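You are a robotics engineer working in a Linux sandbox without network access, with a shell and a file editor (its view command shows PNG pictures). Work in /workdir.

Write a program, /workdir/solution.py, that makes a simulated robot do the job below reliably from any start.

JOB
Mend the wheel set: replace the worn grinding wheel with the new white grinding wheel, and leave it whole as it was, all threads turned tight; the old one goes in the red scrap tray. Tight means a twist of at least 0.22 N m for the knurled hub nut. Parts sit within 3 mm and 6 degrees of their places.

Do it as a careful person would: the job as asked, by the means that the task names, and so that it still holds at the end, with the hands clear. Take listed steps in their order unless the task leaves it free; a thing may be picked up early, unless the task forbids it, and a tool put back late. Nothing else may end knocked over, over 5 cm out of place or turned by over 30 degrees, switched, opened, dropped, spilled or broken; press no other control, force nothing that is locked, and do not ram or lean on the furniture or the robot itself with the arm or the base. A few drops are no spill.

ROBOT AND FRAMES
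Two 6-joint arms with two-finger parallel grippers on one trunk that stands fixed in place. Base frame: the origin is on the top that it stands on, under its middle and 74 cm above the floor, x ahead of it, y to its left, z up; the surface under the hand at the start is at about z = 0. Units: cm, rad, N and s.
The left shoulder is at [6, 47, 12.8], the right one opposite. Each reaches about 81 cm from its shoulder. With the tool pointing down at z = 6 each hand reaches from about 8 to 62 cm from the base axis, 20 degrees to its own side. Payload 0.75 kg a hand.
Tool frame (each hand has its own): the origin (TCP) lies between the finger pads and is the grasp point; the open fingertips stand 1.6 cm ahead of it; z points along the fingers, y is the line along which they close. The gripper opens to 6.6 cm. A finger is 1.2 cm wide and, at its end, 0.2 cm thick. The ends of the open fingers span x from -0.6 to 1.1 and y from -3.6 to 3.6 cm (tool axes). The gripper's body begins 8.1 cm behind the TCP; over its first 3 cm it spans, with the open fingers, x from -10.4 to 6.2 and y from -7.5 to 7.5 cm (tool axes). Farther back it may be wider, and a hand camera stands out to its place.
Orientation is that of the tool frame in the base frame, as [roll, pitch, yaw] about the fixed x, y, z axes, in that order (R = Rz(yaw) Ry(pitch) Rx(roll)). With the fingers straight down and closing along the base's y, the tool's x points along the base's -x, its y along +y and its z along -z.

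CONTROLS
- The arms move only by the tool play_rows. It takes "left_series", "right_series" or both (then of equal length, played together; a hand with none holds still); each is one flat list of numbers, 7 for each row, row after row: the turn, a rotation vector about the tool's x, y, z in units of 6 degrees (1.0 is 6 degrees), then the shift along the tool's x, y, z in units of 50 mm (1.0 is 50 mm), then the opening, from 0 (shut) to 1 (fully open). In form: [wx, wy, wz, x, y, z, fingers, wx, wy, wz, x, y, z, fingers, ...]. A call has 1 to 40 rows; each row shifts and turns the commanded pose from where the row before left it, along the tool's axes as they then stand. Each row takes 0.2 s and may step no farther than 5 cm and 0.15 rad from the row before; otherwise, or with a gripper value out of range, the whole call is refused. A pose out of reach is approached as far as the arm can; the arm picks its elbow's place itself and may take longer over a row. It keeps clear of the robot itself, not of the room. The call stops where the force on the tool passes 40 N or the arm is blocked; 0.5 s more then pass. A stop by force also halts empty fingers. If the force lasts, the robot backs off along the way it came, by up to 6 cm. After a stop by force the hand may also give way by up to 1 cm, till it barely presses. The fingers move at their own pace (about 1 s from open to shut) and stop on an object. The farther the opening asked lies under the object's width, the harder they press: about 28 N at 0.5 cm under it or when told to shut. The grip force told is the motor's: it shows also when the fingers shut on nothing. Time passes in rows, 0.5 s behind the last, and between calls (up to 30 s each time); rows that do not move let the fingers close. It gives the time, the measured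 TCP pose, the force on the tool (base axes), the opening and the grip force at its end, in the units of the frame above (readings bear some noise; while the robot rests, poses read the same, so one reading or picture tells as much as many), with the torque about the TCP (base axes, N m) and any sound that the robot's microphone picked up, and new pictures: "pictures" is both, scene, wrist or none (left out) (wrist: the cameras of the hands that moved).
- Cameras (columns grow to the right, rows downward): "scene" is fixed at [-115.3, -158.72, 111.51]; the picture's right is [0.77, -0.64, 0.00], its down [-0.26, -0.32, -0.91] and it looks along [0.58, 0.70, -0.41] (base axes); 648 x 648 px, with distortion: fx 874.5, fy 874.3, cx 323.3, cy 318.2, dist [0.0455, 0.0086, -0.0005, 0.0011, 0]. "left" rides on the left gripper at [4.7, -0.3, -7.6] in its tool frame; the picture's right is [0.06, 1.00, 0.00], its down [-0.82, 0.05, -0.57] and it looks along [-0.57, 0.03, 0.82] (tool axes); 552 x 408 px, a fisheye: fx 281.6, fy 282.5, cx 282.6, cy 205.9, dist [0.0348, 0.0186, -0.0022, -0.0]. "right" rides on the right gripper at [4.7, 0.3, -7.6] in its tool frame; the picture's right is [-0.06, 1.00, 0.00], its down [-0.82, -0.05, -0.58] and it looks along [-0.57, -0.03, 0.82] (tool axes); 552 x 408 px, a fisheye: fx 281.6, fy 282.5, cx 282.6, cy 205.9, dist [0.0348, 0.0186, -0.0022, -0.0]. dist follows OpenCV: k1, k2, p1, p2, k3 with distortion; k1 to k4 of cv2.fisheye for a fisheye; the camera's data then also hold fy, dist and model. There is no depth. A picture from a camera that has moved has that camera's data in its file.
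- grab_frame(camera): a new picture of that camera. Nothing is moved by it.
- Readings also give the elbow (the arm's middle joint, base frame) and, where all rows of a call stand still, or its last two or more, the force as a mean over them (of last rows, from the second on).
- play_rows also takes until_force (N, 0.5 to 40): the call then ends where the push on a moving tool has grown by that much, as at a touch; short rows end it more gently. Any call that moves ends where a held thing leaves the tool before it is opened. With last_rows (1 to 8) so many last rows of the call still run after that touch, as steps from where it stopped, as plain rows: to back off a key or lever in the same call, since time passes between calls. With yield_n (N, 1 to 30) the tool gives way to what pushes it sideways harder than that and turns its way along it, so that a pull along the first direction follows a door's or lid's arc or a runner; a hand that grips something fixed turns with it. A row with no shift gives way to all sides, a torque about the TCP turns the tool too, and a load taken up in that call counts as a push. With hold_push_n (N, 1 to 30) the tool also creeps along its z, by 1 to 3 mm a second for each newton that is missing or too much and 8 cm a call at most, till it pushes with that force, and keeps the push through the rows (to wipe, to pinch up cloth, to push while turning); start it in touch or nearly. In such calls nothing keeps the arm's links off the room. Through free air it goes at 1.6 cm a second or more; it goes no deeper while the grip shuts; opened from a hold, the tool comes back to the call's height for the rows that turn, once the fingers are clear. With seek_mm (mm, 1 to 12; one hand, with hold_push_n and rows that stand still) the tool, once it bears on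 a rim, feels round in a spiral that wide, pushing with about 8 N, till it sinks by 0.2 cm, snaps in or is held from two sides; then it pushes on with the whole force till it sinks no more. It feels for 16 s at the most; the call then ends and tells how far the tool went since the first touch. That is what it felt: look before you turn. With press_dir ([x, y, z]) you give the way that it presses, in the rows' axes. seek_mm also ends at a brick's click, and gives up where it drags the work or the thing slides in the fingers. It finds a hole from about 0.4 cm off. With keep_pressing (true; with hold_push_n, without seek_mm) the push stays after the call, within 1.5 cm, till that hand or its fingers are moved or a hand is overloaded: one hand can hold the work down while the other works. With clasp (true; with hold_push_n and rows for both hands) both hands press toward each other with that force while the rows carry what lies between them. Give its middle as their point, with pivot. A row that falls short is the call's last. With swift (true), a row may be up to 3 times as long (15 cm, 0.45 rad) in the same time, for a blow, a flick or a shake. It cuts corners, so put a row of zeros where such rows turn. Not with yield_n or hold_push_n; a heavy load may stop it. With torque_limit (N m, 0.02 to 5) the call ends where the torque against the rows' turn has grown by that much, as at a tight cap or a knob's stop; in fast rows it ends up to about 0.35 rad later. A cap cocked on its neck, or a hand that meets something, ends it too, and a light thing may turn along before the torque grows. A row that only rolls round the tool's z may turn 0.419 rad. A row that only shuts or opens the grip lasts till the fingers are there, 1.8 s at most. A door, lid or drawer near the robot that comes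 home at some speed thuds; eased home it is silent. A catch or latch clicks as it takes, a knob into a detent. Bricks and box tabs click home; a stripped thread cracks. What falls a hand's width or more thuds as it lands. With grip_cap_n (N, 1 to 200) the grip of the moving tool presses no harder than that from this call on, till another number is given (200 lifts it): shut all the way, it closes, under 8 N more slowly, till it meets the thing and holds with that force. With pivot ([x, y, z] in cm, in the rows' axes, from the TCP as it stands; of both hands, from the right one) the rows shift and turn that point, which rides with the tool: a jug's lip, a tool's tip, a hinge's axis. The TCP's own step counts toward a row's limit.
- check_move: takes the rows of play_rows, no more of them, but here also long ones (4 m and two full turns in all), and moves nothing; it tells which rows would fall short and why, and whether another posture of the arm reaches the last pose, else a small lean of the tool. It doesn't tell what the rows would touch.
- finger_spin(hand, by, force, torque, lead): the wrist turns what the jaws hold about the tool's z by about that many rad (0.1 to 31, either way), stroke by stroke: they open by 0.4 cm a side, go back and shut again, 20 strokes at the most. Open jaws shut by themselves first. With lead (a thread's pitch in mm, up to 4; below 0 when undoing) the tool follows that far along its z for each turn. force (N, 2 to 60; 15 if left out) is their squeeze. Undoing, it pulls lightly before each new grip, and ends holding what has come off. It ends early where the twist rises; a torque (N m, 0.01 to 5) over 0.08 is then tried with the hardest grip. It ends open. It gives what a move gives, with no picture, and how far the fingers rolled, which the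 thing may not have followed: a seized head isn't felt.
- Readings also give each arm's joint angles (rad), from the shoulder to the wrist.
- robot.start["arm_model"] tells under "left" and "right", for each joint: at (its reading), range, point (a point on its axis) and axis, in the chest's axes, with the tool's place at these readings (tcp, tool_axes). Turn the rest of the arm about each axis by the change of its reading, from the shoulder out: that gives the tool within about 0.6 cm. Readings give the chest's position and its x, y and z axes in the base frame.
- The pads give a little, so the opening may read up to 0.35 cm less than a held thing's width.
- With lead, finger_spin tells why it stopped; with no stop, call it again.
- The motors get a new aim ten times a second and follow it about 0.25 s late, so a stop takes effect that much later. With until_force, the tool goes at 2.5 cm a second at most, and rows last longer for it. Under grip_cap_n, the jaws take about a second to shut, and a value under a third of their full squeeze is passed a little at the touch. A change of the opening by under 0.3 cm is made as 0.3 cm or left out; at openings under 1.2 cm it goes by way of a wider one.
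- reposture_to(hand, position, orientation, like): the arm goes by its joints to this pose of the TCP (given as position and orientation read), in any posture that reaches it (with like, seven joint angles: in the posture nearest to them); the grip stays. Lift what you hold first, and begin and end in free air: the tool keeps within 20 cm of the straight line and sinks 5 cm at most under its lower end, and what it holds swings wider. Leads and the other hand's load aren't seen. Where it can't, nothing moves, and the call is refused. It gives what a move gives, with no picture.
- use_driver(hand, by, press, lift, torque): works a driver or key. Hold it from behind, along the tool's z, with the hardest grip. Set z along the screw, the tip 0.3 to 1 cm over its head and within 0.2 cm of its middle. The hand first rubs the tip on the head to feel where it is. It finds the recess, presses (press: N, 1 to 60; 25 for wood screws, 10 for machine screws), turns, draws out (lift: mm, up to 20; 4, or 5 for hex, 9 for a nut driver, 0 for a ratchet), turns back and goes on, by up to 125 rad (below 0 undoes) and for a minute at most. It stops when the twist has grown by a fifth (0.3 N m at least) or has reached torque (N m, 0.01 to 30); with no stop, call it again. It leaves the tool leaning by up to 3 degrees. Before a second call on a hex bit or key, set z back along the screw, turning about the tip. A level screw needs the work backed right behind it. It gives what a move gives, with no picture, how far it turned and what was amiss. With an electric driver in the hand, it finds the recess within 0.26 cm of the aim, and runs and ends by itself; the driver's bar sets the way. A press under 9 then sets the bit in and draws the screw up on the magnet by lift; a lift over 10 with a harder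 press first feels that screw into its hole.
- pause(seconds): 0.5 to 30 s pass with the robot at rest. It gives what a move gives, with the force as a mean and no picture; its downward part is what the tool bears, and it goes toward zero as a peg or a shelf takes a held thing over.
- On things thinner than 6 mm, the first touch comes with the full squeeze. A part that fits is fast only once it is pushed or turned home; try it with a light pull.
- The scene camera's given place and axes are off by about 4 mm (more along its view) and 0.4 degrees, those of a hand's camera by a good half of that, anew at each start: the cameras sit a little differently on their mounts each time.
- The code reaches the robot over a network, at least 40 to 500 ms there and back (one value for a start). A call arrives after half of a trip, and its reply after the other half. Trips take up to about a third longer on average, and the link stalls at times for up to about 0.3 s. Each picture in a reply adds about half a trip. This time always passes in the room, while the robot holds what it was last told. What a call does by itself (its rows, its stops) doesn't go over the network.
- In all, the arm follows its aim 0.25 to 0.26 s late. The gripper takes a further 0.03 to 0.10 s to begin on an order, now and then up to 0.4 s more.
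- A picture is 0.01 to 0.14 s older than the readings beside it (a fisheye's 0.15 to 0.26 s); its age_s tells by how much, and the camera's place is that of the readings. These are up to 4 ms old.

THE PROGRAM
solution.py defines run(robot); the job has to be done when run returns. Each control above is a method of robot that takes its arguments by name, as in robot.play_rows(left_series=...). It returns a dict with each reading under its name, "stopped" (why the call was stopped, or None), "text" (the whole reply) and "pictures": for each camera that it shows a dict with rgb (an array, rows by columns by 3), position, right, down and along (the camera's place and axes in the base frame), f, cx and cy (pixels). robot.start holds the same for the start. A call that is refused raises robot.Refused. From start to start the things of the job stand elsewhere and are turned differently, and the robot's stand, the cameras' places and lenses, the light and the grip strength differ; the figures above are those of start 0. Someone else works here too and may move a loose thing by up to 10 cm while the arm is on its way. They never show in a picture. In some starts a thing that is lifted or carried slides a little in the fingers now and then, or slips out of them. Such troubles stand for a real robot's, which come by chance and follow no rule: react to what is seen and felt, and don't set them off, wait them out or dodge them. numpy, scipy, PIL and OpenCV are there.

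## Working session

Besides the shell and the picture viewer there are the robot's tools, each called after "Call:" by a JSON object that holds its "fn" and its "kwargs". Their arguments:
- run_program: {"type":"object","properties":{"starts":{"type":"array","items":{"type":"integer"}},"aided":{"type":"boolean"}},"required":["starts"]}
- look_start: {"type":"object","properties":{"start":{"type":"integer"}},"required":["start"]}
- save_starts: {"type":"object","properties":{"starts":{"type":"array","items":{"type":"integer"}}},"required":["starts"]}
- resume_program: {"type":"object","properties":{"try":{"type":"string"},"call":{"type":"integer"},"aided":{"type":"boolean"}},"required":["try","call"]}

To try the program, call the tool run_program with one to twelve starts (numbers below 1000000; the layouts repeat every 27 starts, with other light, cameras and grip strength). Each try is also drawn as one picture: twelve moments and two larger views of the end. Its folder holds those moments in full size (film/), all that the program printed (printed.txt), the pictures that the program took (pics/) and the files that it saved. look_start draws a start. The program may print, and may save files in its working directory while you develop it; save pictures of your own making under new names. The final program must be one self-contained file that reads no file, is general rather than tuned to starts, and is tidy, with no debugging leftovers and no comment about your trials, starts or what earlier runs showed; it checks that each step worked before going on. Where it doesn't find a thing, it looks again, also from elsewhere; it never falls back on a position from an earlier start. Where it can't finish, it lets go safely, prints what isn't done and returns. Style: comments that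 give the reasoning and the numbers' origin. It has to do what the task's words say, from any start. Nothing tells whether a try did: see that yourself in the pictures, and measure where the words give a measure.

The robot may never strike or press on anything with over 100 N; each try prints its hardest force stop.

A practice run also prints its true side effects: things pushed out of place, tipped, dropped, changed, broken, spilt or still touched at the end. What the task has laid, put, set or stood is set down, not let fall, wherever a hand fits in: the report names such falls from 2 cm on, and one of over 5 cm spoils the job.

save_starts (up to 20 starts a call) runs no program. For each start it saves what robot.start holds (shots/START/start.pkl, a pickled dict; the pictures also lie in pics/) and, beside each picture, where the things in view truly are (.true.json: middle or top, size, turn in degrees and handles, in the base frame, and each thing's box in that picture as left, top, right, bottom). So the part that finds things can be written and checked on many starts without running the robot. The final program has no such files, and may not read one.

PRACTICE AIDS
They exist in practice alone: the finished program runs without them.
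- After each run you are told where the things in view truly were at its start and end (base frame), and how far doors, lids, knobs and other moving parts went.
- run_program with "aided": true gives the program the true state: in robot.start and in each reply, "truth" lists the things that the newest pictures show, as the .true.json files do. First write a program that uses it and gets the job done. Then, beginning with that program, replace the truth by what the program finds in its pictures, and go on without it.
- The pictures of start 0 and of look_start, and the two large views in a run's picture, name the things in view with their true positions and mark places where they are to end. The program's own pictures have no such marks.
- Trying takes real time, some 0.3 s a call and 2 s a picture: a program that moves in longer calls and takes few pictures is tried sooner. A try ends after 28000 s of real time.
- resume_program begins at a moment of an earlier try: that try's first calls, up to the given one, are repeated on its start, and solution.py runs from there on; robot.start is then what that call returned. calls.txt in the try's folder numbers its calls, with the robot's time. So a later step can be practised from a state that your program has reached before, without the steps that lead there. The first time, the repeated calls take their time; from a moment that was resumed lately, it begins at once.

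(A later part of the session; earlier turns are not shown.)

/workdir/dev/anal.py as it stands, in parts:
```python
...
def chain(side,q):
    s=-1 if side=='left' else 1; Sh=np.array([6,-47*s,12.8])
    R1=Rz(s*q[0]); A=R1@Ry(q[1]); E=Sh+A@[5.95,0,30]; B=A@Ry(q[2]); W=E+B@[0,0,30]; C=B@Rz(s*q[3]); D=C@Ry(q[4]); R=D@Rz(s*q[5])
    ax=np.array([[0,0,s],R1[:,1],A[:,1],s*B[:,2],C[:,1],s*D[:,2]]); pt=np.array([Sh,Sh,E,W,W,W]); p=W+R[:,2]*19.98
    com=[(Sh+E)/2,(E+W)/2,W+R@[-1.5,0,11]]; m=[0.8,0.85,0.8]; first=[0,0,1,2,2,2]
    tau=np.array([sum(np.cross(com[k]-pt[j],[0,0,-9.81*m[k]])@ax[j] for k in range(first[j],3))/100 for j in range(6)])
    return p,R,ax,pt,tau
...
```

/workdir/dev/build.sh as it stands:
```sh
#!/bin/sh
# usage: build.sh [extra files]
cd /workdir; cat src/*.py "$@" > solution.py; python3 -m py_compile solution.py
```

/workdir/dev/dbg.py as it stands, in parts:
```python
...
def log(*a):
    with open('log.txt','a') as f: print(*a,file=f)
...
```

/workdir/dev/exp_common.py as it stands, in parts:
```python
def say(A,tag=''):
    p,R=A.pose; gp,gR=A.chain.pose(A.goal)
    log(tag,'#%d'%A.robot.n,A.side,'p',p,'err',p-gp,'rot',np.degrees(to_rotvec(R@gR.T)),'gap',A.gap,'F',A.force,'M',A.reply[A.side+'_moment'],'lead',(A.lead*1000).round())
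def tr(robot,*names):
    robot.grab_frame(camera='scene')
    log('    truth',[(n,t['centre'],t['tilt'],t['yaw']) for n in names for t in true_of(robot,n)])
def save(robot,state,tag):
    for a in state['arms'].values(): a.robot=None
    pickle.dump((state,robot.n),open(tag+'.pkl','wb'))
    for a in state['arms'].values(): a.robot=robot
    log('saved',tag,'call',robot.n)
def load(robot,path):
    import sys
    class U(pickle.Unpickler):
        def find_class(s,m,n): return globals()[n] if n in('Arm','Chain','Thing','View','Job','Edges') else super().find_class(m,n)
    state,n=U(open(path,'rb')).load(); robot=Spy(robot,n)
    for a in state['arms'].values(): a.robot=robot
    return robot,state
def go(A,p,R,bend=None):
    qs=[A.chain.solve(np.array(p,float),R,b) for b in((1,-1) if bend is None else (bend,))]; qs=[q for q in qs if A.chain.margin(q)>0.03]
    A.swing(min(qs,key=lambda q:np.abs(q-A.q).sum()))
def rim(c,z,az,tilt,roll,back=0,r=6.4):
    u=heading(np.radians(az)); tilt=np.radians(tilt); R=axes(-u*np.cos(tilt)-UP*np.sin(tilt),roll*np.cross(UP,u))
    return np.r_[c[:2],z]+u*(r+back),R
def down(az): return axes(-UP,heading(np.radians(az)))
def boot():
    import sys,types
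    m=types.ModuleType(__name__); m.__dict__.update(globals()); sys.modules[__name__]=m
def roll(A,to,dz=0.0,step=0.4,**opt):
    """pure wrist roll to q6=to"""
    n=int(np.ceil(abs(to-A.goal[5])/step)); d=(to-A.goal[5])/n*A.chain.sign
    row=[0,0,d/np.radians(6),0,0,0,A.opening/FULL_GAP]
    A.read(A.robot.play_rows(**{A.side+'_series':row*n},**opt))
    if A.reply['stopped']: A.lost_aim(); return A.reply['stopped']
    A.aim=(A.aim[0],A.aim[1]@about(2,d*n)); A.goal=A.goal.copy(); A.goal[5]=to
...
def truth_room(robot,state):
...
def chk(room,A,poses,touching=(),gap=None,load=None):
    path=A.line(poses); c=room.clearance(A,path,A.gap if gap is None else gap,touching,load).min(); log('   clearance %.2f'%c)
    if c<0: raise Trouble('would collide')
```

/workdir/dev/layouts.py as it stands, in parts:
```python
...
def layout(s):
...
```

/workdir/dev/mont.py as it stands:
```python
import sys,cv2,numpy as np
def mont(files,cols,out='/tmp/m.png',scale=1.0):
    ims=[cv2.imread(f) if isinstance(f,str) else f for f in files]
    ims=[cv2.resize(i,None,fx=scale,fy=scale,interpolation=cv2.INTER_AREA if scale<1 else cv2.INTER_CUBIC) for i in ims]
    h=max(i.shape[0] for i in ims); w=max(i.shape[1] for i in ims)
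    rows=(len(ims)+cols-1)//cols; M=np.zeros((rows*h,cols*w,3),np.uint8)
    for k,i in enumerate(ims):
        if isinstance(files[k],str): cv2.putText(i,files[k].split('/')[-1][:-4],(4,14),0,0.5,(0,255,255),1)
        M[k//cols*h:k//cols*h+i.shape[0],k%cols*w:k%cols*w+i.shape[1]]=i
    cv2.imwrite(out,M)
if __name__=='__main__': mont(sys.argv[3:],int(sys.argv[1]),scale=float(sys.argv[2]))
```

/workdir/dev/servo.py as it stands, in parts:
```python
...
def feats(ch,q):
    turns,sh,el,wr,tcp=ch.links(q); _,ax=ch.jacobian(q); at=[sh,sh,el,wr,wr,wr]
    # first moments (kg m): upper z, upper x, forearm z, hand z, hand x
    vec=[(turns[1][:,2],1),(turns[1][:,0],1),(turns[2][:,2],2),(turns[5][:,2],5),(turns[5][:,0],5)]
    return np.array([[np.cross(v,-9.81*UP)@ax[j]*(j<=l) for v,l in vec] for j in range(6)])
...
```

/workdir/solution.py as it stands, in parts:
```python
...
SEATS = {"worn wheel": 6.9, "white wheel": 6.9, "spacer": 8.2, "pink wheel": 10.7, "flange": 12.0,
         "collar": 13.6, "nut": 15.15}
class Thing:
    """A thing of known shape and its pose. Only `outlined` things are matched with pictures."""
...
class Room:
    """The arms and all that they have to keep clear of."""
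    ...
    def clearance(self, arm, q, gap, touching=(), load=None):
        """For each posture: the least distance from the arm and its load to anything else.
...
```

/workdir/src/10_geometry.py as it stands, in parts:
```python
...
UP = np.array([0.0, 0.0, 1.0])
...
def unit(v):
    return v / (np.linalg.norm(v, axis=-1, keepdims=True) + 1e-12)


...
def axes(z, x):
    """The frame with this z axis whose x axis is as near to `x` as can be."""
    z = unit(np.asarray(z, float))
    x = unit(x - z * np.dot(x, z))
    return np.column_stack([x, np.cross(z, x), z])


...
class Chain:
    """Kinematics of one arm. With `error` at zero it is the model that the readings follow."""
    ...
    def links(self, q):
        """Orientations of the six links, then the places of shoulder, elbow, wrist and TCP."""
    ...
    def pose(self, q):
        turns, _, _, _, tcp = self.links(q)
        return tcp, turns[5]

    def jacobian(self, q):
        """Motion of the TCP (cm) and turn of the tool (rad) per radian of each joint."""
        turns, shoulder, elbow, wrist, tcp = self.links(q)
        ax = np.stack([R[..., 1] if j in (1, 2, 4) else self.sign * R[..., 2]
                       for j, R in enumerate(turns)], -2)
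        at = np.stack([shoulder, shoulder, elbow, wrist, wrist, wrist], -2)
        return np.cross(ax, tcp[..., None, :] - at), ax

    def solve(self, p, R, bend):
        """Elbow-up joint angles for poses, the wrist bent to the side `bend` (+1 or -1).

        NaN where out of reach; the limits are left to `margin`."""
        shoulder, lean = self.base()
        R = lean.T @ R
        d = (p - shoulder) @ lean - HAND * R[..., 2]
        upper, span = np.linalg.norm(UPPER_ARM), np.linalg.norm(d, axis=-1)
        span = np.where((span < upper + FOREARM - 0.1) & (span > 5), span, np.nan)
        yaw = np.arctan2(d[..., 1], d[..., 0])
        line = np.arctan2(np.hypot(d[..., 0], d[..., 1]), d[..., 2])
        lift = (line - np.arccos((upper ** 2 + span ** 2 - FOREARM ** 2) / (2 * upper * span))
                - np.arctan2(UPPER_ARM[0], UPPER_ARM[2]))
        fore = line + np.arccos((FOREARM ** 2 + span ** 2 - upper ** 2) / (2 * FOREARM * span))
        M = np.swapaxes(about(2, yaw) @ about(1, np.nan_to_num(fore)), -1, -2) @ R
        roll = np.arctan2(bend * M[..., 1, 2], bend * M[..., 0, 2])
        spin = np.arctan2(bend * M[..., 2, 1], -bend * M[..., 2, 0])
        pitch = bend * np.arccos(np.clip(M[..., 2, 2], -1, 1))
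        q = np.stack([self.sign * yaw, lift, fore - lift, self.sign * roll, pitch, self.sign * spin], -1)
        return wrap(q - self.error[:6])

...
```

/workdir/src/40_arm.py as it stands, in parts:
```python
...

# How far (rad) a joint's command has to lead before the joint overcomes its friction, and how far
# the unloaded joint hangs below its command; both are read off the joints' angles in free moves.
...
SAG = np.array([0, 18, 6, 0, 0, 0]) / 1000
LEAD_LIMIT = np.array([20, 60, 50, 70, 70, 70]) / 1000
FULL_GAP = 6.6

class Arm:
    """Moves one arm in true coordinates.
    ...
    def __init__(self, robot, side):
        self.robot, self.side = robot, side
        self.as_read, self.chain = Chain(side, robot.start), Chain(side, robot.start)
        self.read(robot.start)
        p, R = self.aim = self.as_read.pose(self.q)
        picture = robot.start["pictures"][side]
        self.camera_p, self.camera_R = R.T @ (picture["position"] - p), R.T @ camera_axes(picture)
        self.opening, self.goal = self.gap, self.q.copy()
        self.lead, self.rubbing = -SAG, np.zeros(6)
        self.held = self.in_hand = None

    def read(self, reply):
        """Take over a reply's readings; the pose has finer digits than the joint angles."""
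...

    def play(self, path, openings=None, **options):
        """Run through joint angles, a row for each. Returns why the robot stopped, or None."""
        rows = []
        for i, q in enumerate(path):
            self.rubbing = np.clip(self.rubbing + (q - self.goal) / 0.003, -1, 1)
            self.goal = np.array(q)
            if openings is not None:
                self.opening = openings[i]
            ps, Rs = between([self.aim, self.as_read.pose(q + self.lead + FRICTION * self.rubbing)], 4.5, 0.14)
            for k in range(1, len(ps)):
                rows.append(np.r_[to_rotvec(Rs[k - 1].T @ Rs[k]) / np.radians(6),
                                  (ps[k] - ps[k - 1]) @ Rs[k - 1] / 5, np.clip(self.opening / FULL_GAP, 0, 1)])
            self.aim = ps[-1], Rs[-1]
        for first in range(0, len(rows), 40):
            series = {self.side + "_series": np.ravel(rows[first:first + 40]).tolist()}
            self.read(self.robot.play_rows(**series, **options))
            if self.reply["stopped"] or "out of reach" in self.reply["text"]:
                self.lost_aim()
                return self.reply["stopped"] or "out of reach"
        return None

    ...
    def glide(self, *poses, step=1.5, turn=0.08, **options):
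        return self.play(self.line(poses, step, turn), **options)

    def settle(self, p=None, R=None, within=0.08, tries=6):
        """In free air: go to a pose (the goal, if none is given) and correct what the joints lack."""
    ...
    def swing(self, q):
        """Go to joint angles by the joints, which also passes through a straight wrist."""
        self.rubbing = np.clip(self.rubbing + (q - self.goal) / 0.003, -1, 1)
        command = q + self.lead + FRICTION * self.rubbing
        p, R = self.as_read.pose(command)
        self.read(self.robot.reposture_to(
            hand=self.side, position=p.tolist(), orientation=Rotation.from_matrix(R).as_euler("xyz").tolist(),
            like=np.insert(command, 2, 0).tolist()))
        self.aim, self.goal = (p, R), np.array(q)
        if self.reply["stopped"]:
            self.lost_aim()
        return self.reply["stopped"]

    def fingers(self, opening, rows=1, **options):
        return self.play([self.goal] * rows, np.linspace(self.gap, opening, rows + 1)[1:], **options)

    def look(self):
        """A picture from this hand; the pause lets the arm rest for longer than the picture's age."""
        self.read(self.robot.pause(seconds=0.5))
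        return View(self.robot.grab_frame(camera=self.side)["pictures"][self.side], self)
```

```bash
cd /workdir; cat > dev/servo2.py <<'E'
import sys,pickle,glob; sys.path.insert(0,'dev'); exec(open('src/10_geometry.py').read()); from layouts import layout
np.set_printoptions(precision=2,suppress=True,linewidth=160)
st=layout(2)['start']
exec(open('dev/servo.py').read().split("for f in")[0].split('\n',3)[3])
for f in sorted(glob.glob('runs/014*/servo.pkl')):
  D=pickle.load(open(f,'rb'))
  for side in('left','right'):
    ch=Chain(side,st); d=[x for x in D if x['side']==side and np.abs(x['qc']-x['q']).max()<0.09]
    E=np.array([x['qc']-x['q'] for x in d]); G=np.array([feats(ch,x['q']) for x in d]); dr=np.array([x['d'] for x in d])
    J=np.array([np.hstack(ch.jacobian(x['q'])).T for x in d])
    W=np.array([1,1,1,30,30,30.])[None,:]
    tau=G@np.array([.3+.45,.06+.09,.45,.08,0])
    T=np.array([ch.jacobian(x['q'])[0]@x['F']/100+ch.jacobian(x['q'])[1]@x['M'] for x in d])
    X=np.einsum('nij,nj->ni',J,E)*W
    cols=[J[:,:,j]*dr[:,j,None]*W for j in range(6)]+[J[:,:,j]*tau[:,j,None]*W for j in range(1,5)]+[J[:,:,j]*(np.abs(tau[:,j])*dr[:,j])[:,None]*W for j in(1,2)]+[J[:,:,1]*W]
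    A=np.stack(cols,-1).reshape(-1,len(cols)); c=np.linalg.lstsq(A,X.ravel(),rcond=None)[0]; r=(X.ravel()-A@c).reshape(-1,6)
    print(side,'fric',c[:6]*1000,'sag',c[6:10]*1000,'f1',c[10:]*1000,'res cm',r[:,:3].std(0),'deg',np.degrees(r[:,3:].std(0)/30))
    step=np.einsum('nij,nj->ni',J,dr*np.array([.04,.07,.05,.06,.06,.06]))
    print('  corr step',[round(np.corrcoef(r[:,i],step[:,i])[0,1],2) for i in range(6)],'autocorr',[round(np.corrcoef(r[1:,i],r[:-1,i])[0,1],2) for i in range(6)])
    for j in range(6):
        B=np.column_stack([dr[:,j],dr[:,j]*np.abs(tau[:,j]),tau[:,j]]); c=np.linalg.lstsq(B,T[:,j],rcond=None)[0]; print('   T',j,c,np.std(B@c-T[:,j]).round(2),end='')
    print()
print(r[:25])
E
python3 dev/servo2.py
```

```text
left fric [3.8  8.09 6.65 3.62 4.19 3.92] sag [-2.51 -1.52 -9.71 -3.32] f1 [ 1.3   0.44 -1.78] res cm [0.1  0.09 0.1 ] deg [0.13 0.15 0.13]
  corr step [np.float64(-0.2), np.float64(0.01), np.float64(-0.01), np.float64(0.1), np.float64(0.18), np.float64(0.11)] autocorr [np.float64(0.01), np.float64(0.22), np.float64(0.41), np.float64(0.01), np.float64(-0.08), np.float64(-0.19)]
   T 0 [-0.22  0.    0.  ] 0.86   T 1 [-0.53 -0.2   0.03] 0.78   T 2 [ 1.55 -0.68 -0.  ] 0.8   T 3 [ 0.01 -0.29 -0.03] 0.46   T 4 [-0.81  2.23  1.15] 1.14   T 5 [-0.02  0.    0.  ] 0.04
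right fric [3.03 8.29 2.82 4.4  5.22 4.16] sag [-2.22 -1.59 -9.22 -7.15] f1 [ 1.32  1.32 -2.27] res cm [0.09 0.09 0.11] deg [0.13 0.15 0.16]
  corr step [np.float64(-0.36), np.float64(-0.26), np.float64(0.26), np.float64(-0.05), np.float64(-0.02), np.float64(0.34)] autocorr [np.float64(0.16), np.float64(0.32), np.float64(0.11), np.float64(0.45), np.float64(-0.2), np.float64(0.08)]
   T 0 [0.09 0.   0.  ] 0.98   T 1 [-0.23 -0.19  0.1 ] 1.0   T 2 [-0.73 -0.16  0.06] 1.07   T 3 [ 0.09 -0.2   0.09] 0.5   T 4 [-0.31 -0.37  1.44] 1.37   T 5 [-0.01  0.    0.  ] 0.04
left fric [ 3.41 10.94  4.88  4.05  4.42  3.41] sag [-2.74 -1.31 -9.74 -4.7 ] f1 [ 0.99  0.56 -1.74] res cm [0.15 0.1  0.15] deg [0.14 0.16 0.13]
  corr step [np.float64(-0.09), np.float64(-0.01), np.float64(-0.02), np.float64(0.09), np.float64(0.15), np.float64(0.17)] autocorr [np.float64(0.37), np.float64(0.17), np.float64(0.34), np.float64(0.11), np.float64(0.01), np.float64(-0.22)]
   T 0 [-0.17  0.    0.  ] 0.81   T 1 [-0.69 -0.2   0.06] 0.73   T 2 [ 1.46 -0.61  0.01] 0.77   T 3 [ 0.04 -0.39 -0.01] 0.41   T 4 [-0.91  2.82  1.  ] 1.06   T 5 [-0.02  0.    0.  ] 0.04
right fric [2.23 7.07 5.24 5.13 4.47 3.29] sag [-2.41 -1.95 -8.86 -2.5 ] f1 [ 1.41  1.1  -0.51] res cm [0.12 0.1  0.15] deg [0.14 0.14 0.16]
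  corr step [np.float64(-0.22), np.float64(0.26), np.float64(0.0), np.float64(0.26), np.float64(-0.1), np.float64(0.05)] autocorr [np.float64(0.48), np.float64(0.05), np.float64(0.23), np.float64(0.3), np.float64(-0.12), np.float64(-0.12)]
   T 0 [0.13 0.   0.  ] 1.11   T 1 [-0.25 -0.19  0.1 ] 1.07   T 2 [-1.07 -0.09  0.08] 1.14   T 3 [ 0.09 -0.45 -0.11] 0.52   T 4 [-0.49  0.54  1.43] 1.44   T 5 [-0.01  0.    0.  ] 0.04
[[-0.04  0.03  0.12 -0.11  0.01  0.02]
 [-0.14  0.11  0.17 -0.02  0.02  0.04]
 [-0.04  0.07 -0.21 -0.03  0.02 -0.15]
 [-0.19  0.1  -0.03 -0.01  0.03 -0.15]
 [-0.18  0.09  0.09  0.08 -0.04 -0.01]
 [-0.16  0.07  0.18  0.03  0.1   0.01]
 [-0.12  0.2   0.16  0.09  0.    0.02]
 [ 0.17 -0.28  0.32 -0.04  0.14  0.1 ]
 [-0.1   0.06  0.06  0.03 -0.04  0.04]
 [-0.14  0.11 -0.19  0.03 -0.    0.06]
 [-0.01  0.03 -0.   -0.1   0.01 -0.09]
 [ 0.16 -0.08 -0.03  0.04 -0.17  0.01]
 [ 0.17  0.16 -0.12  0.04  0.11 -0.06]
 [ 0.14  0.02  0.37  0.06 -0.02  0.02]
 [-0.04 -0.08  0.09  0.    0.    0.01]
 [-0.02 -0.07 -0.07 -0.03  0.04 -0.04]
 [-0.22 -0.02 -0.18 -0.02  0.03 -0.07]
 [-0.14 -0.08  0.06 -0.01 -0.06  0.08]
 [-0.01 -0.09 -0.12  0.01  0.05 -0.03]
 [-0.19 -0.09 -0.01  0.07  0.06 -0.02]
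 [-0.12 -0.03 -0.22  0.04 -0.09 -0.05]
 [-0.24 -0.03 -0.17  0.03 -0.12  0.07]
 [-0.21  0.13  0.1   0.13 -0.03 -0.1 ]
 [-0.1  -0.1   0.01  0.09  0.03 -0.08]
 [-0.04 -0.08  0.06 -0.1  -0.12 -0.  ]]
```

```bash
cd /workdir; python3 - <<'E'
s=open('src/40_arm.py').read()
a=s.index('# How far (rad) a joint'); b=s.index('FULL_GAP = 6.6')
s=s[:a]+'''# The joints as their readings show them in free moves: how far (rad) a command has to lead before
# the joint overcomes its friction, how that grows with the joint's load (rad per N m), and how far
# the joint gives under the arm's own weight (rad per N m).
FRICTION = np.array([3.2, 8.6, 4.9, 4.3, 4.5, 3.7]) / 1000
FRICTION_BY_LOAD = np.array([0, 1.25, 0.85, 0, 0, 0]) / 1000
SOFTNESS = np.array([0, 2.7, 1.6, 9.4, 4.4, 0]) / 1000
LEAD_LIMIT = np.array([20, 40, 40, 60, 60, 60]) / 1000
'''+s[b:]
s=s.replace("self.lead, self.rubbing = -SAG, np.zeros(6)","self.lead, self.rubbing = np.zeros(6), np.zeros(6)")
s=s.replace('''    def play(self''','''    def command(self, q):
        """The joint angles to ask for so that the arm, coming from its last goal, stops at q."""
        self.rubbing = np.clip(self.rubbing + (q - self.goal) / 0.003, -1, 1)
        self.goal = np.array(q)
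        torque = self.chain.weight_torques(q)
        return q + self.lead + (FRICTION + FRICTION_BY_LOAD * np.abs(torque)) * self.rubbing - SOFTNESS * torque

    def play(self''')
s=s.replace('''            self.rubbing = np.clip(self.rubbing + (q - self.goal) / 0.003, -1, 1)
            self.goal = np.array(q)
            if openings''','''            if openings''')
s=s.replace("self.as_read.pose(q + self.lead + FRICTION * self.rubbing)]","self.as_read.pose(self.command(q))]")
s=s.replace('''        self.rubbing = np.clip(self.rubbing + (q - self.goal) / 0.003, -1, 1)
        command = q + self.lead + FRICTION * self.rubbing
''','''        command = self.command(q)
''').replace("self.aim, self.goal = (p, R), np.array(q)","self.aim = p, R")
open('src/40_arm.py','w').write(s)
s=open('src/10_geometry.py').read()
s=s.replace('''    def solve(self''','''    def weight_torques(self, q):
        """The torques (N m) that the arm's own weight puts on its joints."""
        turns = self.links(q)[0]
        # Mass times lever (kg m) of all that a joint carries; estimates that only have to fit the sag.
        hand = 0.08 * turns[5][:, 2]
        fore = hand + 0.45 * turns[2][:, 2]
        upper = fore + turns[1] @ [0.15, 0, 0.75]
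        return (np.cross([upper, upper, fore, hand, hand, hand], -9.81 * UP) * self.jacobian(q)[1]).sum(1)

    def solve(self''')
open('src/10_geometry.py','w').write(s)
s=open('dev/exp_common.py').read()
s+='''
def lag(A,tag=''): log('   ',tag,'q',A.q,'joint lag mrad',((A.goal-A.q)*1000).round(),'rub',A.rubbing)
'''
open('dev/exp_common.py','w').write(s)
E
cat > /tmp/t.py <<'E'
import sys; sys.path.insert(0,'/workdir/dev'); exec(open('/workdir/solution.py').read()); from layouts import layout
class R: start=layout(2)['start']
arms={s:Arm(R,s) for s in('left','right')}; A=arms['left']; B=arms['right']
B.q=B.chain.solve(np.array([30,-47,32.]),down(180),1)
room=Room(list(arms.values())); S=np.array([18,7.5,0])
T={n:Thing(n,S+UP*SEATS[n]) for n in SEATS}; T['white wheel'].p=np.array([4.1,20.4,3.4]); T['hub']=Thing('hub',S)
for i,p in enumerate(([33,23.5,0],[19,38.5,0],[4.1,20.4,0])): T[i]=Thing('rest',p)
T['nut'].p=np.array([35,9,0.]);T['collar'].p=np.array([31,-2,0.]);T['flange'].p=np.array([6,4,0.])
room.things+=T.values()
def scan(A,c,poses,touch):
  for roll in(1,-1):
    for bend in(1,-1):
        o=[]
        for az in range(0,360,15):
            P=[rim(c,z,az,t,roll,b) for z,t,b in poses]; q=A.chain.solve(np.array([p for p,_ in P]),np.array([r for _,r in P]),bend)
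            d=room.clearance(A,q,3,touch).min(); o.append(' .' if d<0 else '%2d'%min(99,d*10))
        print('%2d %2d'%(roll,bend),' '.join(o))
print('     ',' '.join('%2d'%(a//10) for a in range(0,360,15)))
scan(A,S,[(11.35,0,0),(11.35,0,4),(19.5,0,0)],[T['pink wheel'],T['worn wheel']]); print()
for i in(0,1): scan(A,T[i].p,[(6.5,15,0),(6.5,15,4),(15,15,0)],[T[i]]); print()
scan(A,T[2].p,[(6.5,15,0),(6.5,15,4),(15,15,0)],[T[2],T['white wheel']]); print()
for az in (0,90,135,180):
  for p in ([35,9,0],[31,-2,0],[34,0,0],[28,-4,0],[8,-2,0],[42,14,0]):
    q=A.chain.solve(np.array(p)+np.outer([2,12,20],UP),np.array([down(az)]*3),1); print(az,p,room.clearance(A,q,6.6,[T['nut'],T['collar'],T['flange']]))
E
dev/build.sh dev/dbg.py dev/exp_common.py;  timeout 100 python3 /tmp/t.py
```

```text
       0  1  3  4  6  7  9 10 12 13 15 16 18 19 21 22 24 25 27 28 30 31 33 34
 1  1  . 18 14  3  5 18 18  .  .  .  .  .  .  .  .  .  .  .  .  .  .  .  .  .
 1 -1  .  .  .  3  5 18 18  3  .  .  .  .  .  .  .  .  .  .  .  .  .  .  .  .
-1  1  . 18 14  3  5 18 18  .  .  .  .  .  .  .  .  .  .  .  .  .  .  .  .  .
-1 -1  .  .  .  3  5 18 18  3  .  .  .  .  .  .  .  .  .  .  .  .  .  .  .  .

 1  1  .  . 14 14 14 14 14 14  .  .  . 14  .  .  .  .  .  .  .  .  .  .  .  .
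 1 -1  .  .  .  . 14 14 14 14  .  .  . 14  .  .  .  .  .  .  .  .  .  .  .  .
-1  1  .  . 14 14 14 14 14 14  .  .  . 14  .  .  .  .  .  .  .  .  .  .  .  .
-1 -1  .  .  .  . 14 14 14 14  .  .  . 14  .  .  .  .  .  .  .  .  .  .  .  .

 1  1  . 14 14  .  .  .  .  .  .  .  .  .  .  .  .  .  .  .  .  .  .  .  .  .
 1 -1  .  .  .  .  .  .  .  .  .  .  .  .  .  .  .  .  .  .  .  .  .  .  .  .
-1  1  . 14  .  .  .  .  .  .  .  .  .  .  .  2  .  .  .  .  .  .  .  .  .  .
-1 -1  .  .  .  .  .  .  .  .  .  .  .  .  .  .  .  .  .  .  .  .  .  .  .  .

 1  1  . 14 14  .  .  .  .  .  .  9 14 14 14 14  .  .  .  .  .  .  .  .  .  .
 1 -1  . 14 14  .  .  .  .  .  .  9 14  .  .  .  .  .  .  .  .  .  .  .  .  .
-1  1  . 14 14  .  .  .  .  .  . 14 14 14 14 14  .  .  .  .  .  .  .  .  .  .
-1 -1  . 14 14  .  .  .  .  .  . 14 14  .  .  .  .  .  .  .  .  .  .  .  .  .

0 [35, 9, 0] [0.35 8.03 9.53]
0 [31, -2, 0] [ 0.35  5.03 -9.  ]
0 [34, 0, 0] [ 0.35  7.09 -9.  ]
0 [28, -4, 0] [ 0.35  3.6  -9.  ]
0 [8, -2, 0] [-3.02 -0.48  1.76]
0 [42, 14, 0] [ 0.35 10.21  7.99]
90 [35, 9, 0] [0.35 4.5  8.69]
90 [31, -2, 0] [ 0.35  4.13 -9.  ]
90 [34, 0, 0] [ 0.35  5.18 -9.  ]
90 [28, -4, 0] [ 0.35  4.   -9.  ]
90 [8, -2, 0] [-2.43  1.42  3.79]
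90 [42, 14, 0] [ 0.35 10.35 10.72]
135 [35, 9, 0] [0.35 5.15 9.22]
135 [31, -2, 0] [ 0.35  6.94 -9.  ]
135 [34, 0, 0] [ 0.35  7.43 -9.  ]
135 [28, -4, 0] [ 0.35  6.53 -9.  ]
135 [8, -2, 0] [-1.19  1.54  4.94]
135 [42, 14, 0] [ 0.35 10.35 11.27]
180 [35, 9, 0] [ 0.35  8.03 10.7 ]
180 [31, -2, 0] [ 0.35  5.03 -9.  ]
180 [34, 0, 0] [ 0.35  7.09 -9.  ]
180 [28, -4, 0] [ 0.35  3.6  -9.  ]
180 [8, -2, 0] [0.15 2.72 5.25]
180 [42, 14, 0] [ 0.35 10.31 11.12]
```

```bash
cd /workdir; cat > dev/exp3.py <<'E'
def ring_to(room,A,T,src,zgrip,dst,az,ztop=21.5):
    robot=A.robot; name=T.name
    if src is not None:
        A.glide((np.r_[src[:2],ztop],down(az)),step=3,turn=.13); A.settle(src+UP*zgrip,down(az)); say(A,'at '+name)
        A.fingers(0); say(A,'shut')
    p,R=A.chain.pose(A.goal); u=unit(dst-np.r_[p[:2],0])
    way=[(np.r_[p[:2],ztop],R),(np.r_[p[:2],ztop]+7*u,down(az)),(dst+UP*14,down(az)),(dst+UP*(zgrip+1),down(az))]
    chk(room,A,way[1:] if 0 else way,[T,TT['hub'],TT['flange'],TT['pink wheel'],TT['collar']],6.6)
    A.glide(way[0],step=0.7); say(A,'lifted'); A.glide(*way[1:],step=2.5); say(A,'over')
    r=A.glide((dst+UP*(zgrip-0.1),down(az)),step=0.3); say(A,'down '+str(r)); tr(robot,name)
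    A.fingers(6.6); A.glide(way[2],way[1],step=2.5); T.p=dst; tr(robot,name)
def run(robot):
    global TT
    boot(); robot,state=load(robot,'/workdir/runs/010_start2/off.pkl'); A=state['arms']['left']; B=state['arms']['right']; S=state['S']
    A.lead*=0; B.lead*=0
    room,T=truth_room(robot,state); TT=T
    p,R=A.chain.pose(A.goal)
    A.glide((p+UP*4,R),step=0.4); say(A,'up'); roll(A,0.)
    p,R=A.chain.pose(A.goal); A.glide((p,down(180)))
    ring_to(room,A,T['nut'],None,1.8,np.array([35,9.,0]),180)
    ring_to(room,A,T['collar'],S+UP*13.6,1.9,np.array([34,0.,0]),180)
    ring_to(room,A,T['flange'],S+UP*12.0,1.9,np.array([42,14.,0]),180)
    save(robot,state,'rings')
    go(A,*rim(S,20,85,0,1,4),1); A.fingers(3.5); A.settle(*rim(S,11.35,85,0,1,4)); say(A,'before'); A.look()
    A.settle(*rim(S,11.35,85,0,1)); say(A,'in'); A.look()
    go(B,S+[8,-16,19],axes([-.3,1,-.0],[0,0,1.])); B.look()
    save(robot,state,'pink')
    A.fingers(0); say(A,'shut'); tr(robot,'pink wheel'); A.look(); B.look()
    for z in(11.9,12.5,13.2,14,15,16,17.5,19.5):
        r=A.glide(rim(S,z,85,0,1),step=.3); say(A,'lift %s'%z); lag(A); tr(robot,'pink wheel')
        if r: break
    A.look(); B.look(); save(robot,state,'lifted')
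E
dev/build.sh dev/dbg.py dev/exp_common.py dev/exp3.py
```

```text
(no output)
```

Call:
{"fn": "resume_program", "kwargs": {"try": "010_start2", "call": 131, "aided": true}}

```text
start 2: the program ran to its end; ended at 317 s after 79 calls; force stops 1, the hardest at 40 N; side effects: wh pink is still touched; picture: runs/015_start2/film.png
truly, at the start (base frame, cm): white grinding wheel middle [4.1, 20.4, 4.1], turned -30.0 degrees; green wheel spacer middle [18.0, 7.5, 9.5], turned -90.0 degrees; pink grinding wheel middle [18.0, 7.5, 11.4], turned -90.0 degrees; steel flange middle [18.0, 7.5, 12.8], turned -90.0 degrees; brass thrust collar middle [18.0, 7.5, 14.4], turned -90.0 degrees; knurled hub nut middle [18.0, 7.5, 16.2], turned -90.0 degrees; worn grinding wheel middle [18.0, 7.5, 7.6], turned -90.0 degrees; scrap top [16.5, -24.3, 0.4], turned -109.0 degrees; wheel rest middle [33.0, 23.5, 2.3], turned -90.0 degrees; red scrap tray middle [16.5, -24.3, 1.5], turned -109.0 degrees; leaflet middle [56.8, -1.5, 13.3], turned -91.0 degrees; wheel rest middle [19.0, 38.5, 2.3], turned -90.0 degrees; wheel rest middle [4.1, 20.4, 2.3], turned -55.0 degrees
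truly, at the end (base frame, cm): white grinding wheel middle [4.1, 20.4, 4.1], turned -30.0 degrees; green wheel spacer middle [18.0, 7.5, 9.5], turned -90.0 degrees; pink grinding wheel middle [18.0, 7.5, 11.6], turned -90.0 degrees; steel flange middle [42.1, 14.0, 0.8], turned -90.0 degrees; brass thrust collar middle [34.2, 0.0, 0.8], turned -90.0 degrees; knurled hub nut middle [35.1, 9.1, 1.0], turned 22.0 degrees; worn grinding wheel middle [18.0, 7.5, 7.6], turned -90.0 degrees; scrap top [16.5, -24.3, 0.4], turned -109.0 degrees; wheel rest middle [4.1, 20.4, 2.3], turned -55.0 degrees; wheel rest middle [33.0, 23.5, 2.3], turned -90.0 degrees; red scrap tray middle [16.5, -24.3, 1.5], turned -109.0 degrees; wheel rest middle [19.0, 38.5, 2.3], turned -90.0 degrees; leaflet middle [56.8, -1.5, 13.3], turned -91.0 degrees; safety goggles middle [58.0, -36.5, 3.7], turned -110.0 degrees
```

```bash
cd /workdir; cut -c1-330 runs/015_start2/log.txt; python3 dev/mont.py 3 0.9 $(ls runs/015_start2/pics/*t.png | tail -7)
```

```text
up #133 left p [18.07  7.5  21.59] err [ 0.07  0.   -0.11] rot [-0.08  0.02  0.24] gap 4.95 F [-0.5  2.4 -8.3] M [-0.17, -0.07, -0.05] lead [-0. -0. -0.  0. -0.  0.]
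   clearance 1.15
lifted #136 left p [18.1   7.52 21.51] err [0.1  0.02 0.01] rot [-0.28 -0.03  0.19] gap 4.95 F [  3.3 -10.8   2.8] M [0.17, 0.1, -0.03] lead [-0. -0. -0.  0. -0.  0.]
over #137 left p [35.01  9.1   2.53] err [ 0.01  0.1  -0.27] rot [0.1  0.07 0.03] gap 4.95 F [ 1.2 -2.2  1.8] M [0.18, 0.08, -0.02] lead [-0. -0. -0.  0. -0.  0.]
down None #138 left p [35.07  9.06  1.67] err [ 0.07  0.06 -0.03] rot [ 0.26  0.07 -0.05] gap 4.95 F [ 0.2 -1.1  9.4] M [-0.1, 0.18, -0.02] lead [-0. -0. -0.  0. -0.  0.]
    truth [('nut', [35.1, 9.0, 1.1], 0, 22.0)]
    truth [('nut', [35.1, 9.1, 1.0], 0, 22.0)]
at collar #144 left p [18.01  7.54 15.54] err [0.01 0.04 0.04] rot [ 0.03 -0.18  0.21] gap 6.53 F [ 1.3 -0.8  5.1] M [0.15, 0.1, -0.03] lead [-1.  1. -1.  3. -0. -4.]
shut #145 left p [17.87  7.53 15.42] err [-0.13  0.03 -0.08] rot [ 0.08  0.04 -0.2 ] gap 4.42 F [-0.2  2.3  6.1] M [0.02, 0.17, -0.04] lead [-1.  1. -1.  3. -0. -4.]
   clearance 1.25
lifted #146 left p [17.92  7.33 21.43] err [-0.08 -0.17 -0.07] rot [ 0.21  0.08 -0.33] gap 4.42 F [-0.1  0.6 -6.2] M [-0.23, -0.11, 0.04] lead [-1.  1. -1.  3. -0. -4.]
over #147 left p [34.07  0.08  2.68] err [ 0.07  0.08 -0.22] rot [ 0.17 -0.01 -0.2 ] gap 4.42 F [ 1.6 -4.4  2.1] M [0.19, 0.1, -0.02] lead [-1.  1. -1.  3. -0. -4.]
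down None #148 left p [34.1   0.    1.88] err [0.1  0.   0.08] rot [ 0.04 -0.03 -0.17] gap 4.42 F [ 2.5 -4.7  8.7] M [0.07, 0.16, -0.03] lead [-1.  1. -1.  3. -0. -4.]
    truth [('collar', [34.2, 0.0, 0.8], 0, -90.0)]
    truth [('collar', [34.2, 0.0, 0.8], 0, -90.0)]
at flange #160 left p [18.07  7.47 14.12] err [ 0.07 -0.03  0.22] rot [-0.11 -0.24 -0.12] gap 6.6 F [ 1.2 -5.4 -2.1] M [0.19, 0.14, 0.05] lead [-2. -8.  2.  1.  1. -3.]
shut #161 left p [18.12  7.5  14.24] err [0.12 0.   0.34] rot [-0.28 -0.2  -0.01] gap 5.78 F [-0.2 -1.  -0.2] M [-0.23, -0.1, 0.02] lead [-2. -8.  2.  1.  1. -3.]
   clearance 1.25
lifted #162 left p [18.15  7.47 21.38] err [ 0.15 -0.03 -0.12] rot [ 0.19 -0.14  0.07] gap 5.78 F [-0.3  0.1 -8.8] M [-0.22, -0.01, -0.03] lead [-2. -8.  2.  1.  1. -3.]
over #163 left p [42.11 14.1   3.03] err [0.11 0.1  0.13] rot [ 0.24 -0.08 -0.26] gap 5.78 F [ 2.  -2.   1.8] M [0.14, 0.17, 0.01] lead [-2. -8.  2.  1.  1. -3.]
down None #164 left p [42.23 13.99  2.26] err [ 0.23 -0.01  0.46] rot [ 0.05 -0.27 -0.35] gap 5.78 F [ 3.4 -3.4 12.4] M [0.04, 0.26, 0.0] lead [-2. -8.  2.  1.  1. -3.]
    truth [('flange', [42.1, 14.0, 0.8], 0, -90.0)]
    truth [('flange', [42.1, 14.0, 0.8], 0, -90.0)]
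saved rings call 168
before #176 left p [18.93 17.83 11.39] err [ 0.03 -0.03  0.04] rot [ 0.   -0.04  0.09] gap 3.5 F [ 1.7 -1.5 -2.8] M [-0.19, 0.03, 0.05] lead [ 1. -0.  1.  1. -1. -1.]
in #185 left p [18.48 13.9  11.19] err [-0.07  0.02 -0.16] rot [ 0.3   0.33 -0.17] gap 3.46 F [ 3.7 -4.1 -6.1] M [-0.15, -0.03, -0.03] lead [-0. -3.  4. -4.  0. -0.]
saved pink call 190
shut #191 left p [18.46 13.98 11.33] err [-0.1   0.1  -0.02] rot [ 0.05  0.29 -0.15] gap 1.29 F [ 1.6 -1.1  0.1] M [-0.1, 0.02, -0.08] lead [-0. -3.  4. -4.  0. -0.]
    truth [('pink wheel', [18.0, 7.5, 11.4], 0, -90.0)]
lift 11.9 #197 left p [18.43 14.02 11.46] err [-0.13  0.14 -0.44] rot [ 0.86  0.4  -0.14] gap 1.29 F [  4.8  -4.8 -12.5] M [-0.05, -0.05, 0.04] lead [-0. -3.  4. -4.  0. -0.]
     q [ 0.75  0.22  2.67  2.17  1.42 -1.37] joint lag mrad [ 2. -6. -5.  7.  7. -1.] rub [-1. -1.  1. -1. -1.  1.]
    truth [('pink wheel', [18.0, 7.5, 11.4], 1, -90.0)]
lift 12.5 #199 left p [18.43 14.03 11.64] err [-0.13  0.15 -0.86] rot [ 1.46  0.78 -0.03] gap 1.29 F [  5.2 -12.1 -17.1] M [0.1, -0.03, 0.01] lead [-0. -3.  4. -4.  0. -0.]
     q [ 0.75  0.2   2.68  2.17  1.4  -1.35] joint lag mrad [  2. -16.  -6.   5.  10.   1.] rub [-1. -1.  1. -1. -1.  1.]
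    truth [('pink wheel', [18.0, 7.5, 11.5], 2, -90.0)]
lift 13.2 #201 left p [18.43 13.98 12.04] err [-0.13  0.1  -1.16] rot [ 1.86  1.17 -0.05] gap 1.32 F [  5.2 -13.1 -20.1] M [0.18, 0.0, 0.08] lead [-0. -3.  4. -4.  0. -0.]
     q [ 0.75  0.17  2.68  2.16  1.38 -1.32] joint lag mrad [ -0. -25.  -5.   4.  12.   0.] rub [-1.   -1.    0.92 -1.   -1.    1.  ]
    truth [('pink wheel', [18.0, 7.5, 11.6], 5, -90.0)]
lift 14 #203 left p [18.42 13.99 12.15] err [-0.14  0.12 -1.85] rot [3.13 1.37 0.07] gap 1.32 F [  6.9 -20.6 -31.8] M [0.03, -0.15, 0.02] lead [-0. -3.  4. -4.  0. -0.]
     q [ 0.75  0.14  2.68  2.15  1.34 -1.29] joint lag mrad [ -2. -37.  -7.   4.  25.   5.] rub [-1.   -1.    0.49 -1.   -1.    1.  ]
    truth [('pink wheel', [18.0, 7.5, 11.6], 5, -90.0)]
   #205 play_rows stopped in row 3 (left hand): the force on the tool passed its limit at 40 N (the readings are from after the stop); the commanded pose is now the measured one ['stops so far: 1, the hardest at 40 N']
lift 15 #205 left p [18.42 14.   12.14] err [0. 0. 0.] rot [0. 0. 0.] gap 1.29 F [-2.1  1.8  2. ] M [0.35, 0.03, 0.03] lead [-0. -3.  4. -4.  0. -0.]
     q [ 0.75  0.13  2.68  2.15  1.32 -1.28] joint lag mrad [0. 0. 0. 0. 0. 0.] rub [0. 0. 0. 0. 0. 0.]
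    truth [('pink wheel', [18.0, 7.5, 11.6], 5, -90.0)]
   #207 pause  ['stops so far: 1, the hardest at 40 N']
   #209 pause  ['stops so far: 1, the hardest at 40 N']
saved lifted call 210
```

View /tmp/m.png

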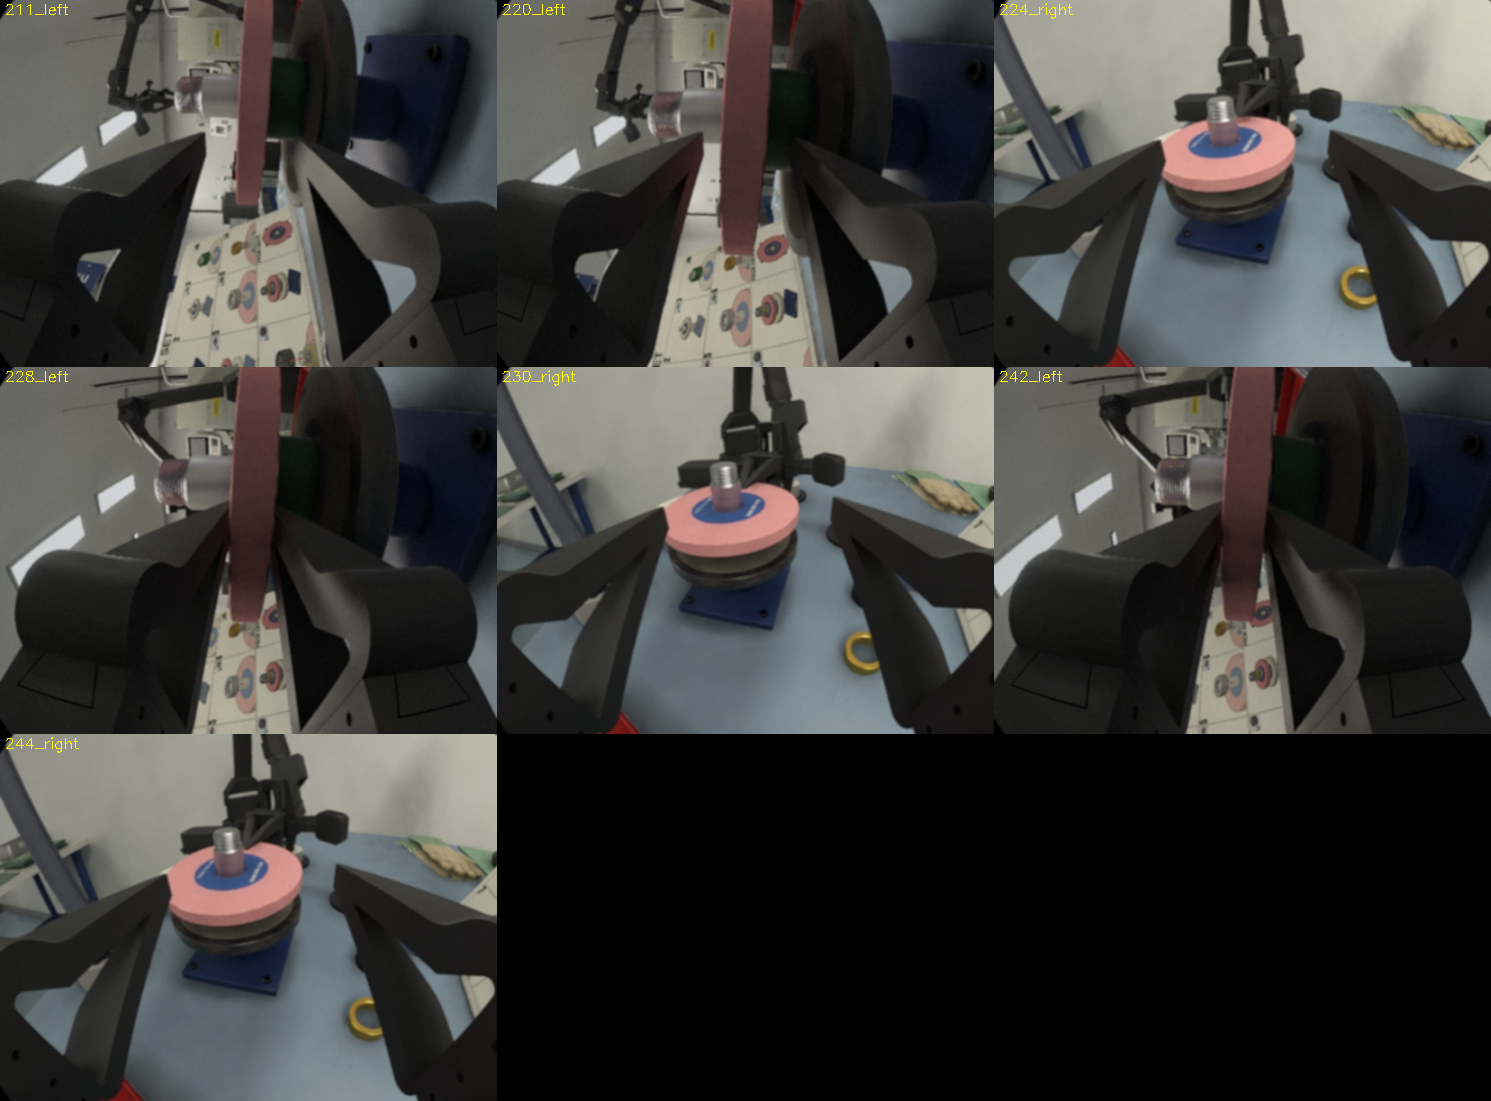

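```bash
cd /workdir; cat >> dev/exp_common.py <<'E'
def tipped(c,z,az,tilt,roll,r=6.4,back=0):
    """hand with its fingertips at radius r-1.6 and height z"""
    p,R=rim(c,z,az,tilt,roll,back,r-1.6); return p-1.6*R[:,2],R
def handtilt(A): return round(-np.degrees(np.arcsin(A.pose[1][2,2])),2)
E
cat > dev/exp5.py <<'E'
def run(robot):
    boot(); robot,state=load(robot,'/workdir/runs/015_start2/pink.pkl'); A=state['arms']['left']; B=state['arms']['right']; S=state['S']
    A.fingers(0); say(A,'shut')
    for z,t in((11.4,-3),(11.7,-5.5),(12.3,-5.5),(13.2,-5.5),(14.5,-5.5),(16,-5.5),(18,-5.5),(19.5,-5.5)):
        r=A.glide(tipped(S,z,85,t,1),step=.3,turn=.02); say(A,'lift %s tilt %s'%(z,handtilt(A))); lag(A); tr(robot,'pink wheel')
        if r: break
    if not r:
        A.settle(); say(A,'settled %s'%handtilt(A)); tr(robot,'pink wheel'); A.look(); B.look()
        A.read(robot.pause(seconds=10)); say(A,'later %s'%handtilt(A)); tr(robot,'pink wheel'); A.look(); B.look()
    save(robot,state,'lifted')
E
dev/build.sh dev/dbg.py dev/exp_common.py dev/exp5.py
```

```text
(no output)
```

Call:
{"fn": "resume_program", "kwargs": {"try": "015_start2", "call": 190, "aided": true}}

```text
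start 2: the program ran to its end; ended at 338 s after 29 calls; force stops 0; side effects: wh pink is still touched; picture: runs/016_start2/film.png
truly, at the start (base frame, cm): white grinding wheel middle [4.1, 20.4, 4.1], turned -30.0 degrees; green wheel spacer middle [18.0, 7.5, 9.5], turned -90.0 degrees; pink grinding wheel middle [18.0, 7.5, 11.4], turned -90.0 degrees; steel flange middle [18.0, 7.5, 12.8], turned -90.0 degrees; brass thrust collar middle [18.0, 7.5, 14.4], turned -90.0 degrees; knurled hub nut middle [18.0, 7.5, 16.2], turned -90.0 degrees; worn grinding wheel middle [18.0, 7.5, 7.6], turned -90.0 degrees; scrap top [16.5, -24.3, 0.4], turned -109.0 degrees; wheel rest middle [33.0, 23.5, 2.3], turned -90.0 degrees; red scrap tray middle [16.5, -24.3, 1.5], turned -109.0 degrees; leaflet middle [56.8, -1.5, 13.3], turned -91.0 degrees; wheel rest middle [19.0, 38.5, 2.3], turned -90.0 degrees; wheel rest middle [4.1, 20.4, 2.3], turned -55.0 degrees
truly, at the end (base frame, cm): white grinding wheel middle [4.1, 20.4, 4.1], turned -30.0 degrees; green wheel spacer middle [18.0, 7.5, 9.5], turned -90.0 degrees; pink grinding wheel middle [18.2, 7.3, 20.4], turned -90.0 degrees; steel flange middle [42.1, 14.0, 0.8], turned -90.0 degrees; brass thrust collar middle [34.2, 0.0, 0.8], turned -90.0 degrees; knurled hub nut middle [35.1, 9.1, 1.0], turned 22.0 degrees; worn grinding wheel middle [18.0, 7.5, 7.6], turned -90.0 degrees; scrap top [16.5, -24.3, 0.4], turned -109.0 degrees; wheel rest middle [4.1, 20.4, 2.3], turned -55.0 degrees; wheel rest middle [33.0, 23.5, 2.3], turned -90.0 degrees; red scrap tray middle [16.5, -24.3, 1.5], turned -109.0 degrees; wheel rest middle [19.0, 38.5, 2.3], turned -90.0 degrees; leaflet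 middle [56.8, -1.5, 13.3], turned -91.0 degrees; safety goggles middle [58.0, -36.5, 3.7], turned -110.0 degrees
```

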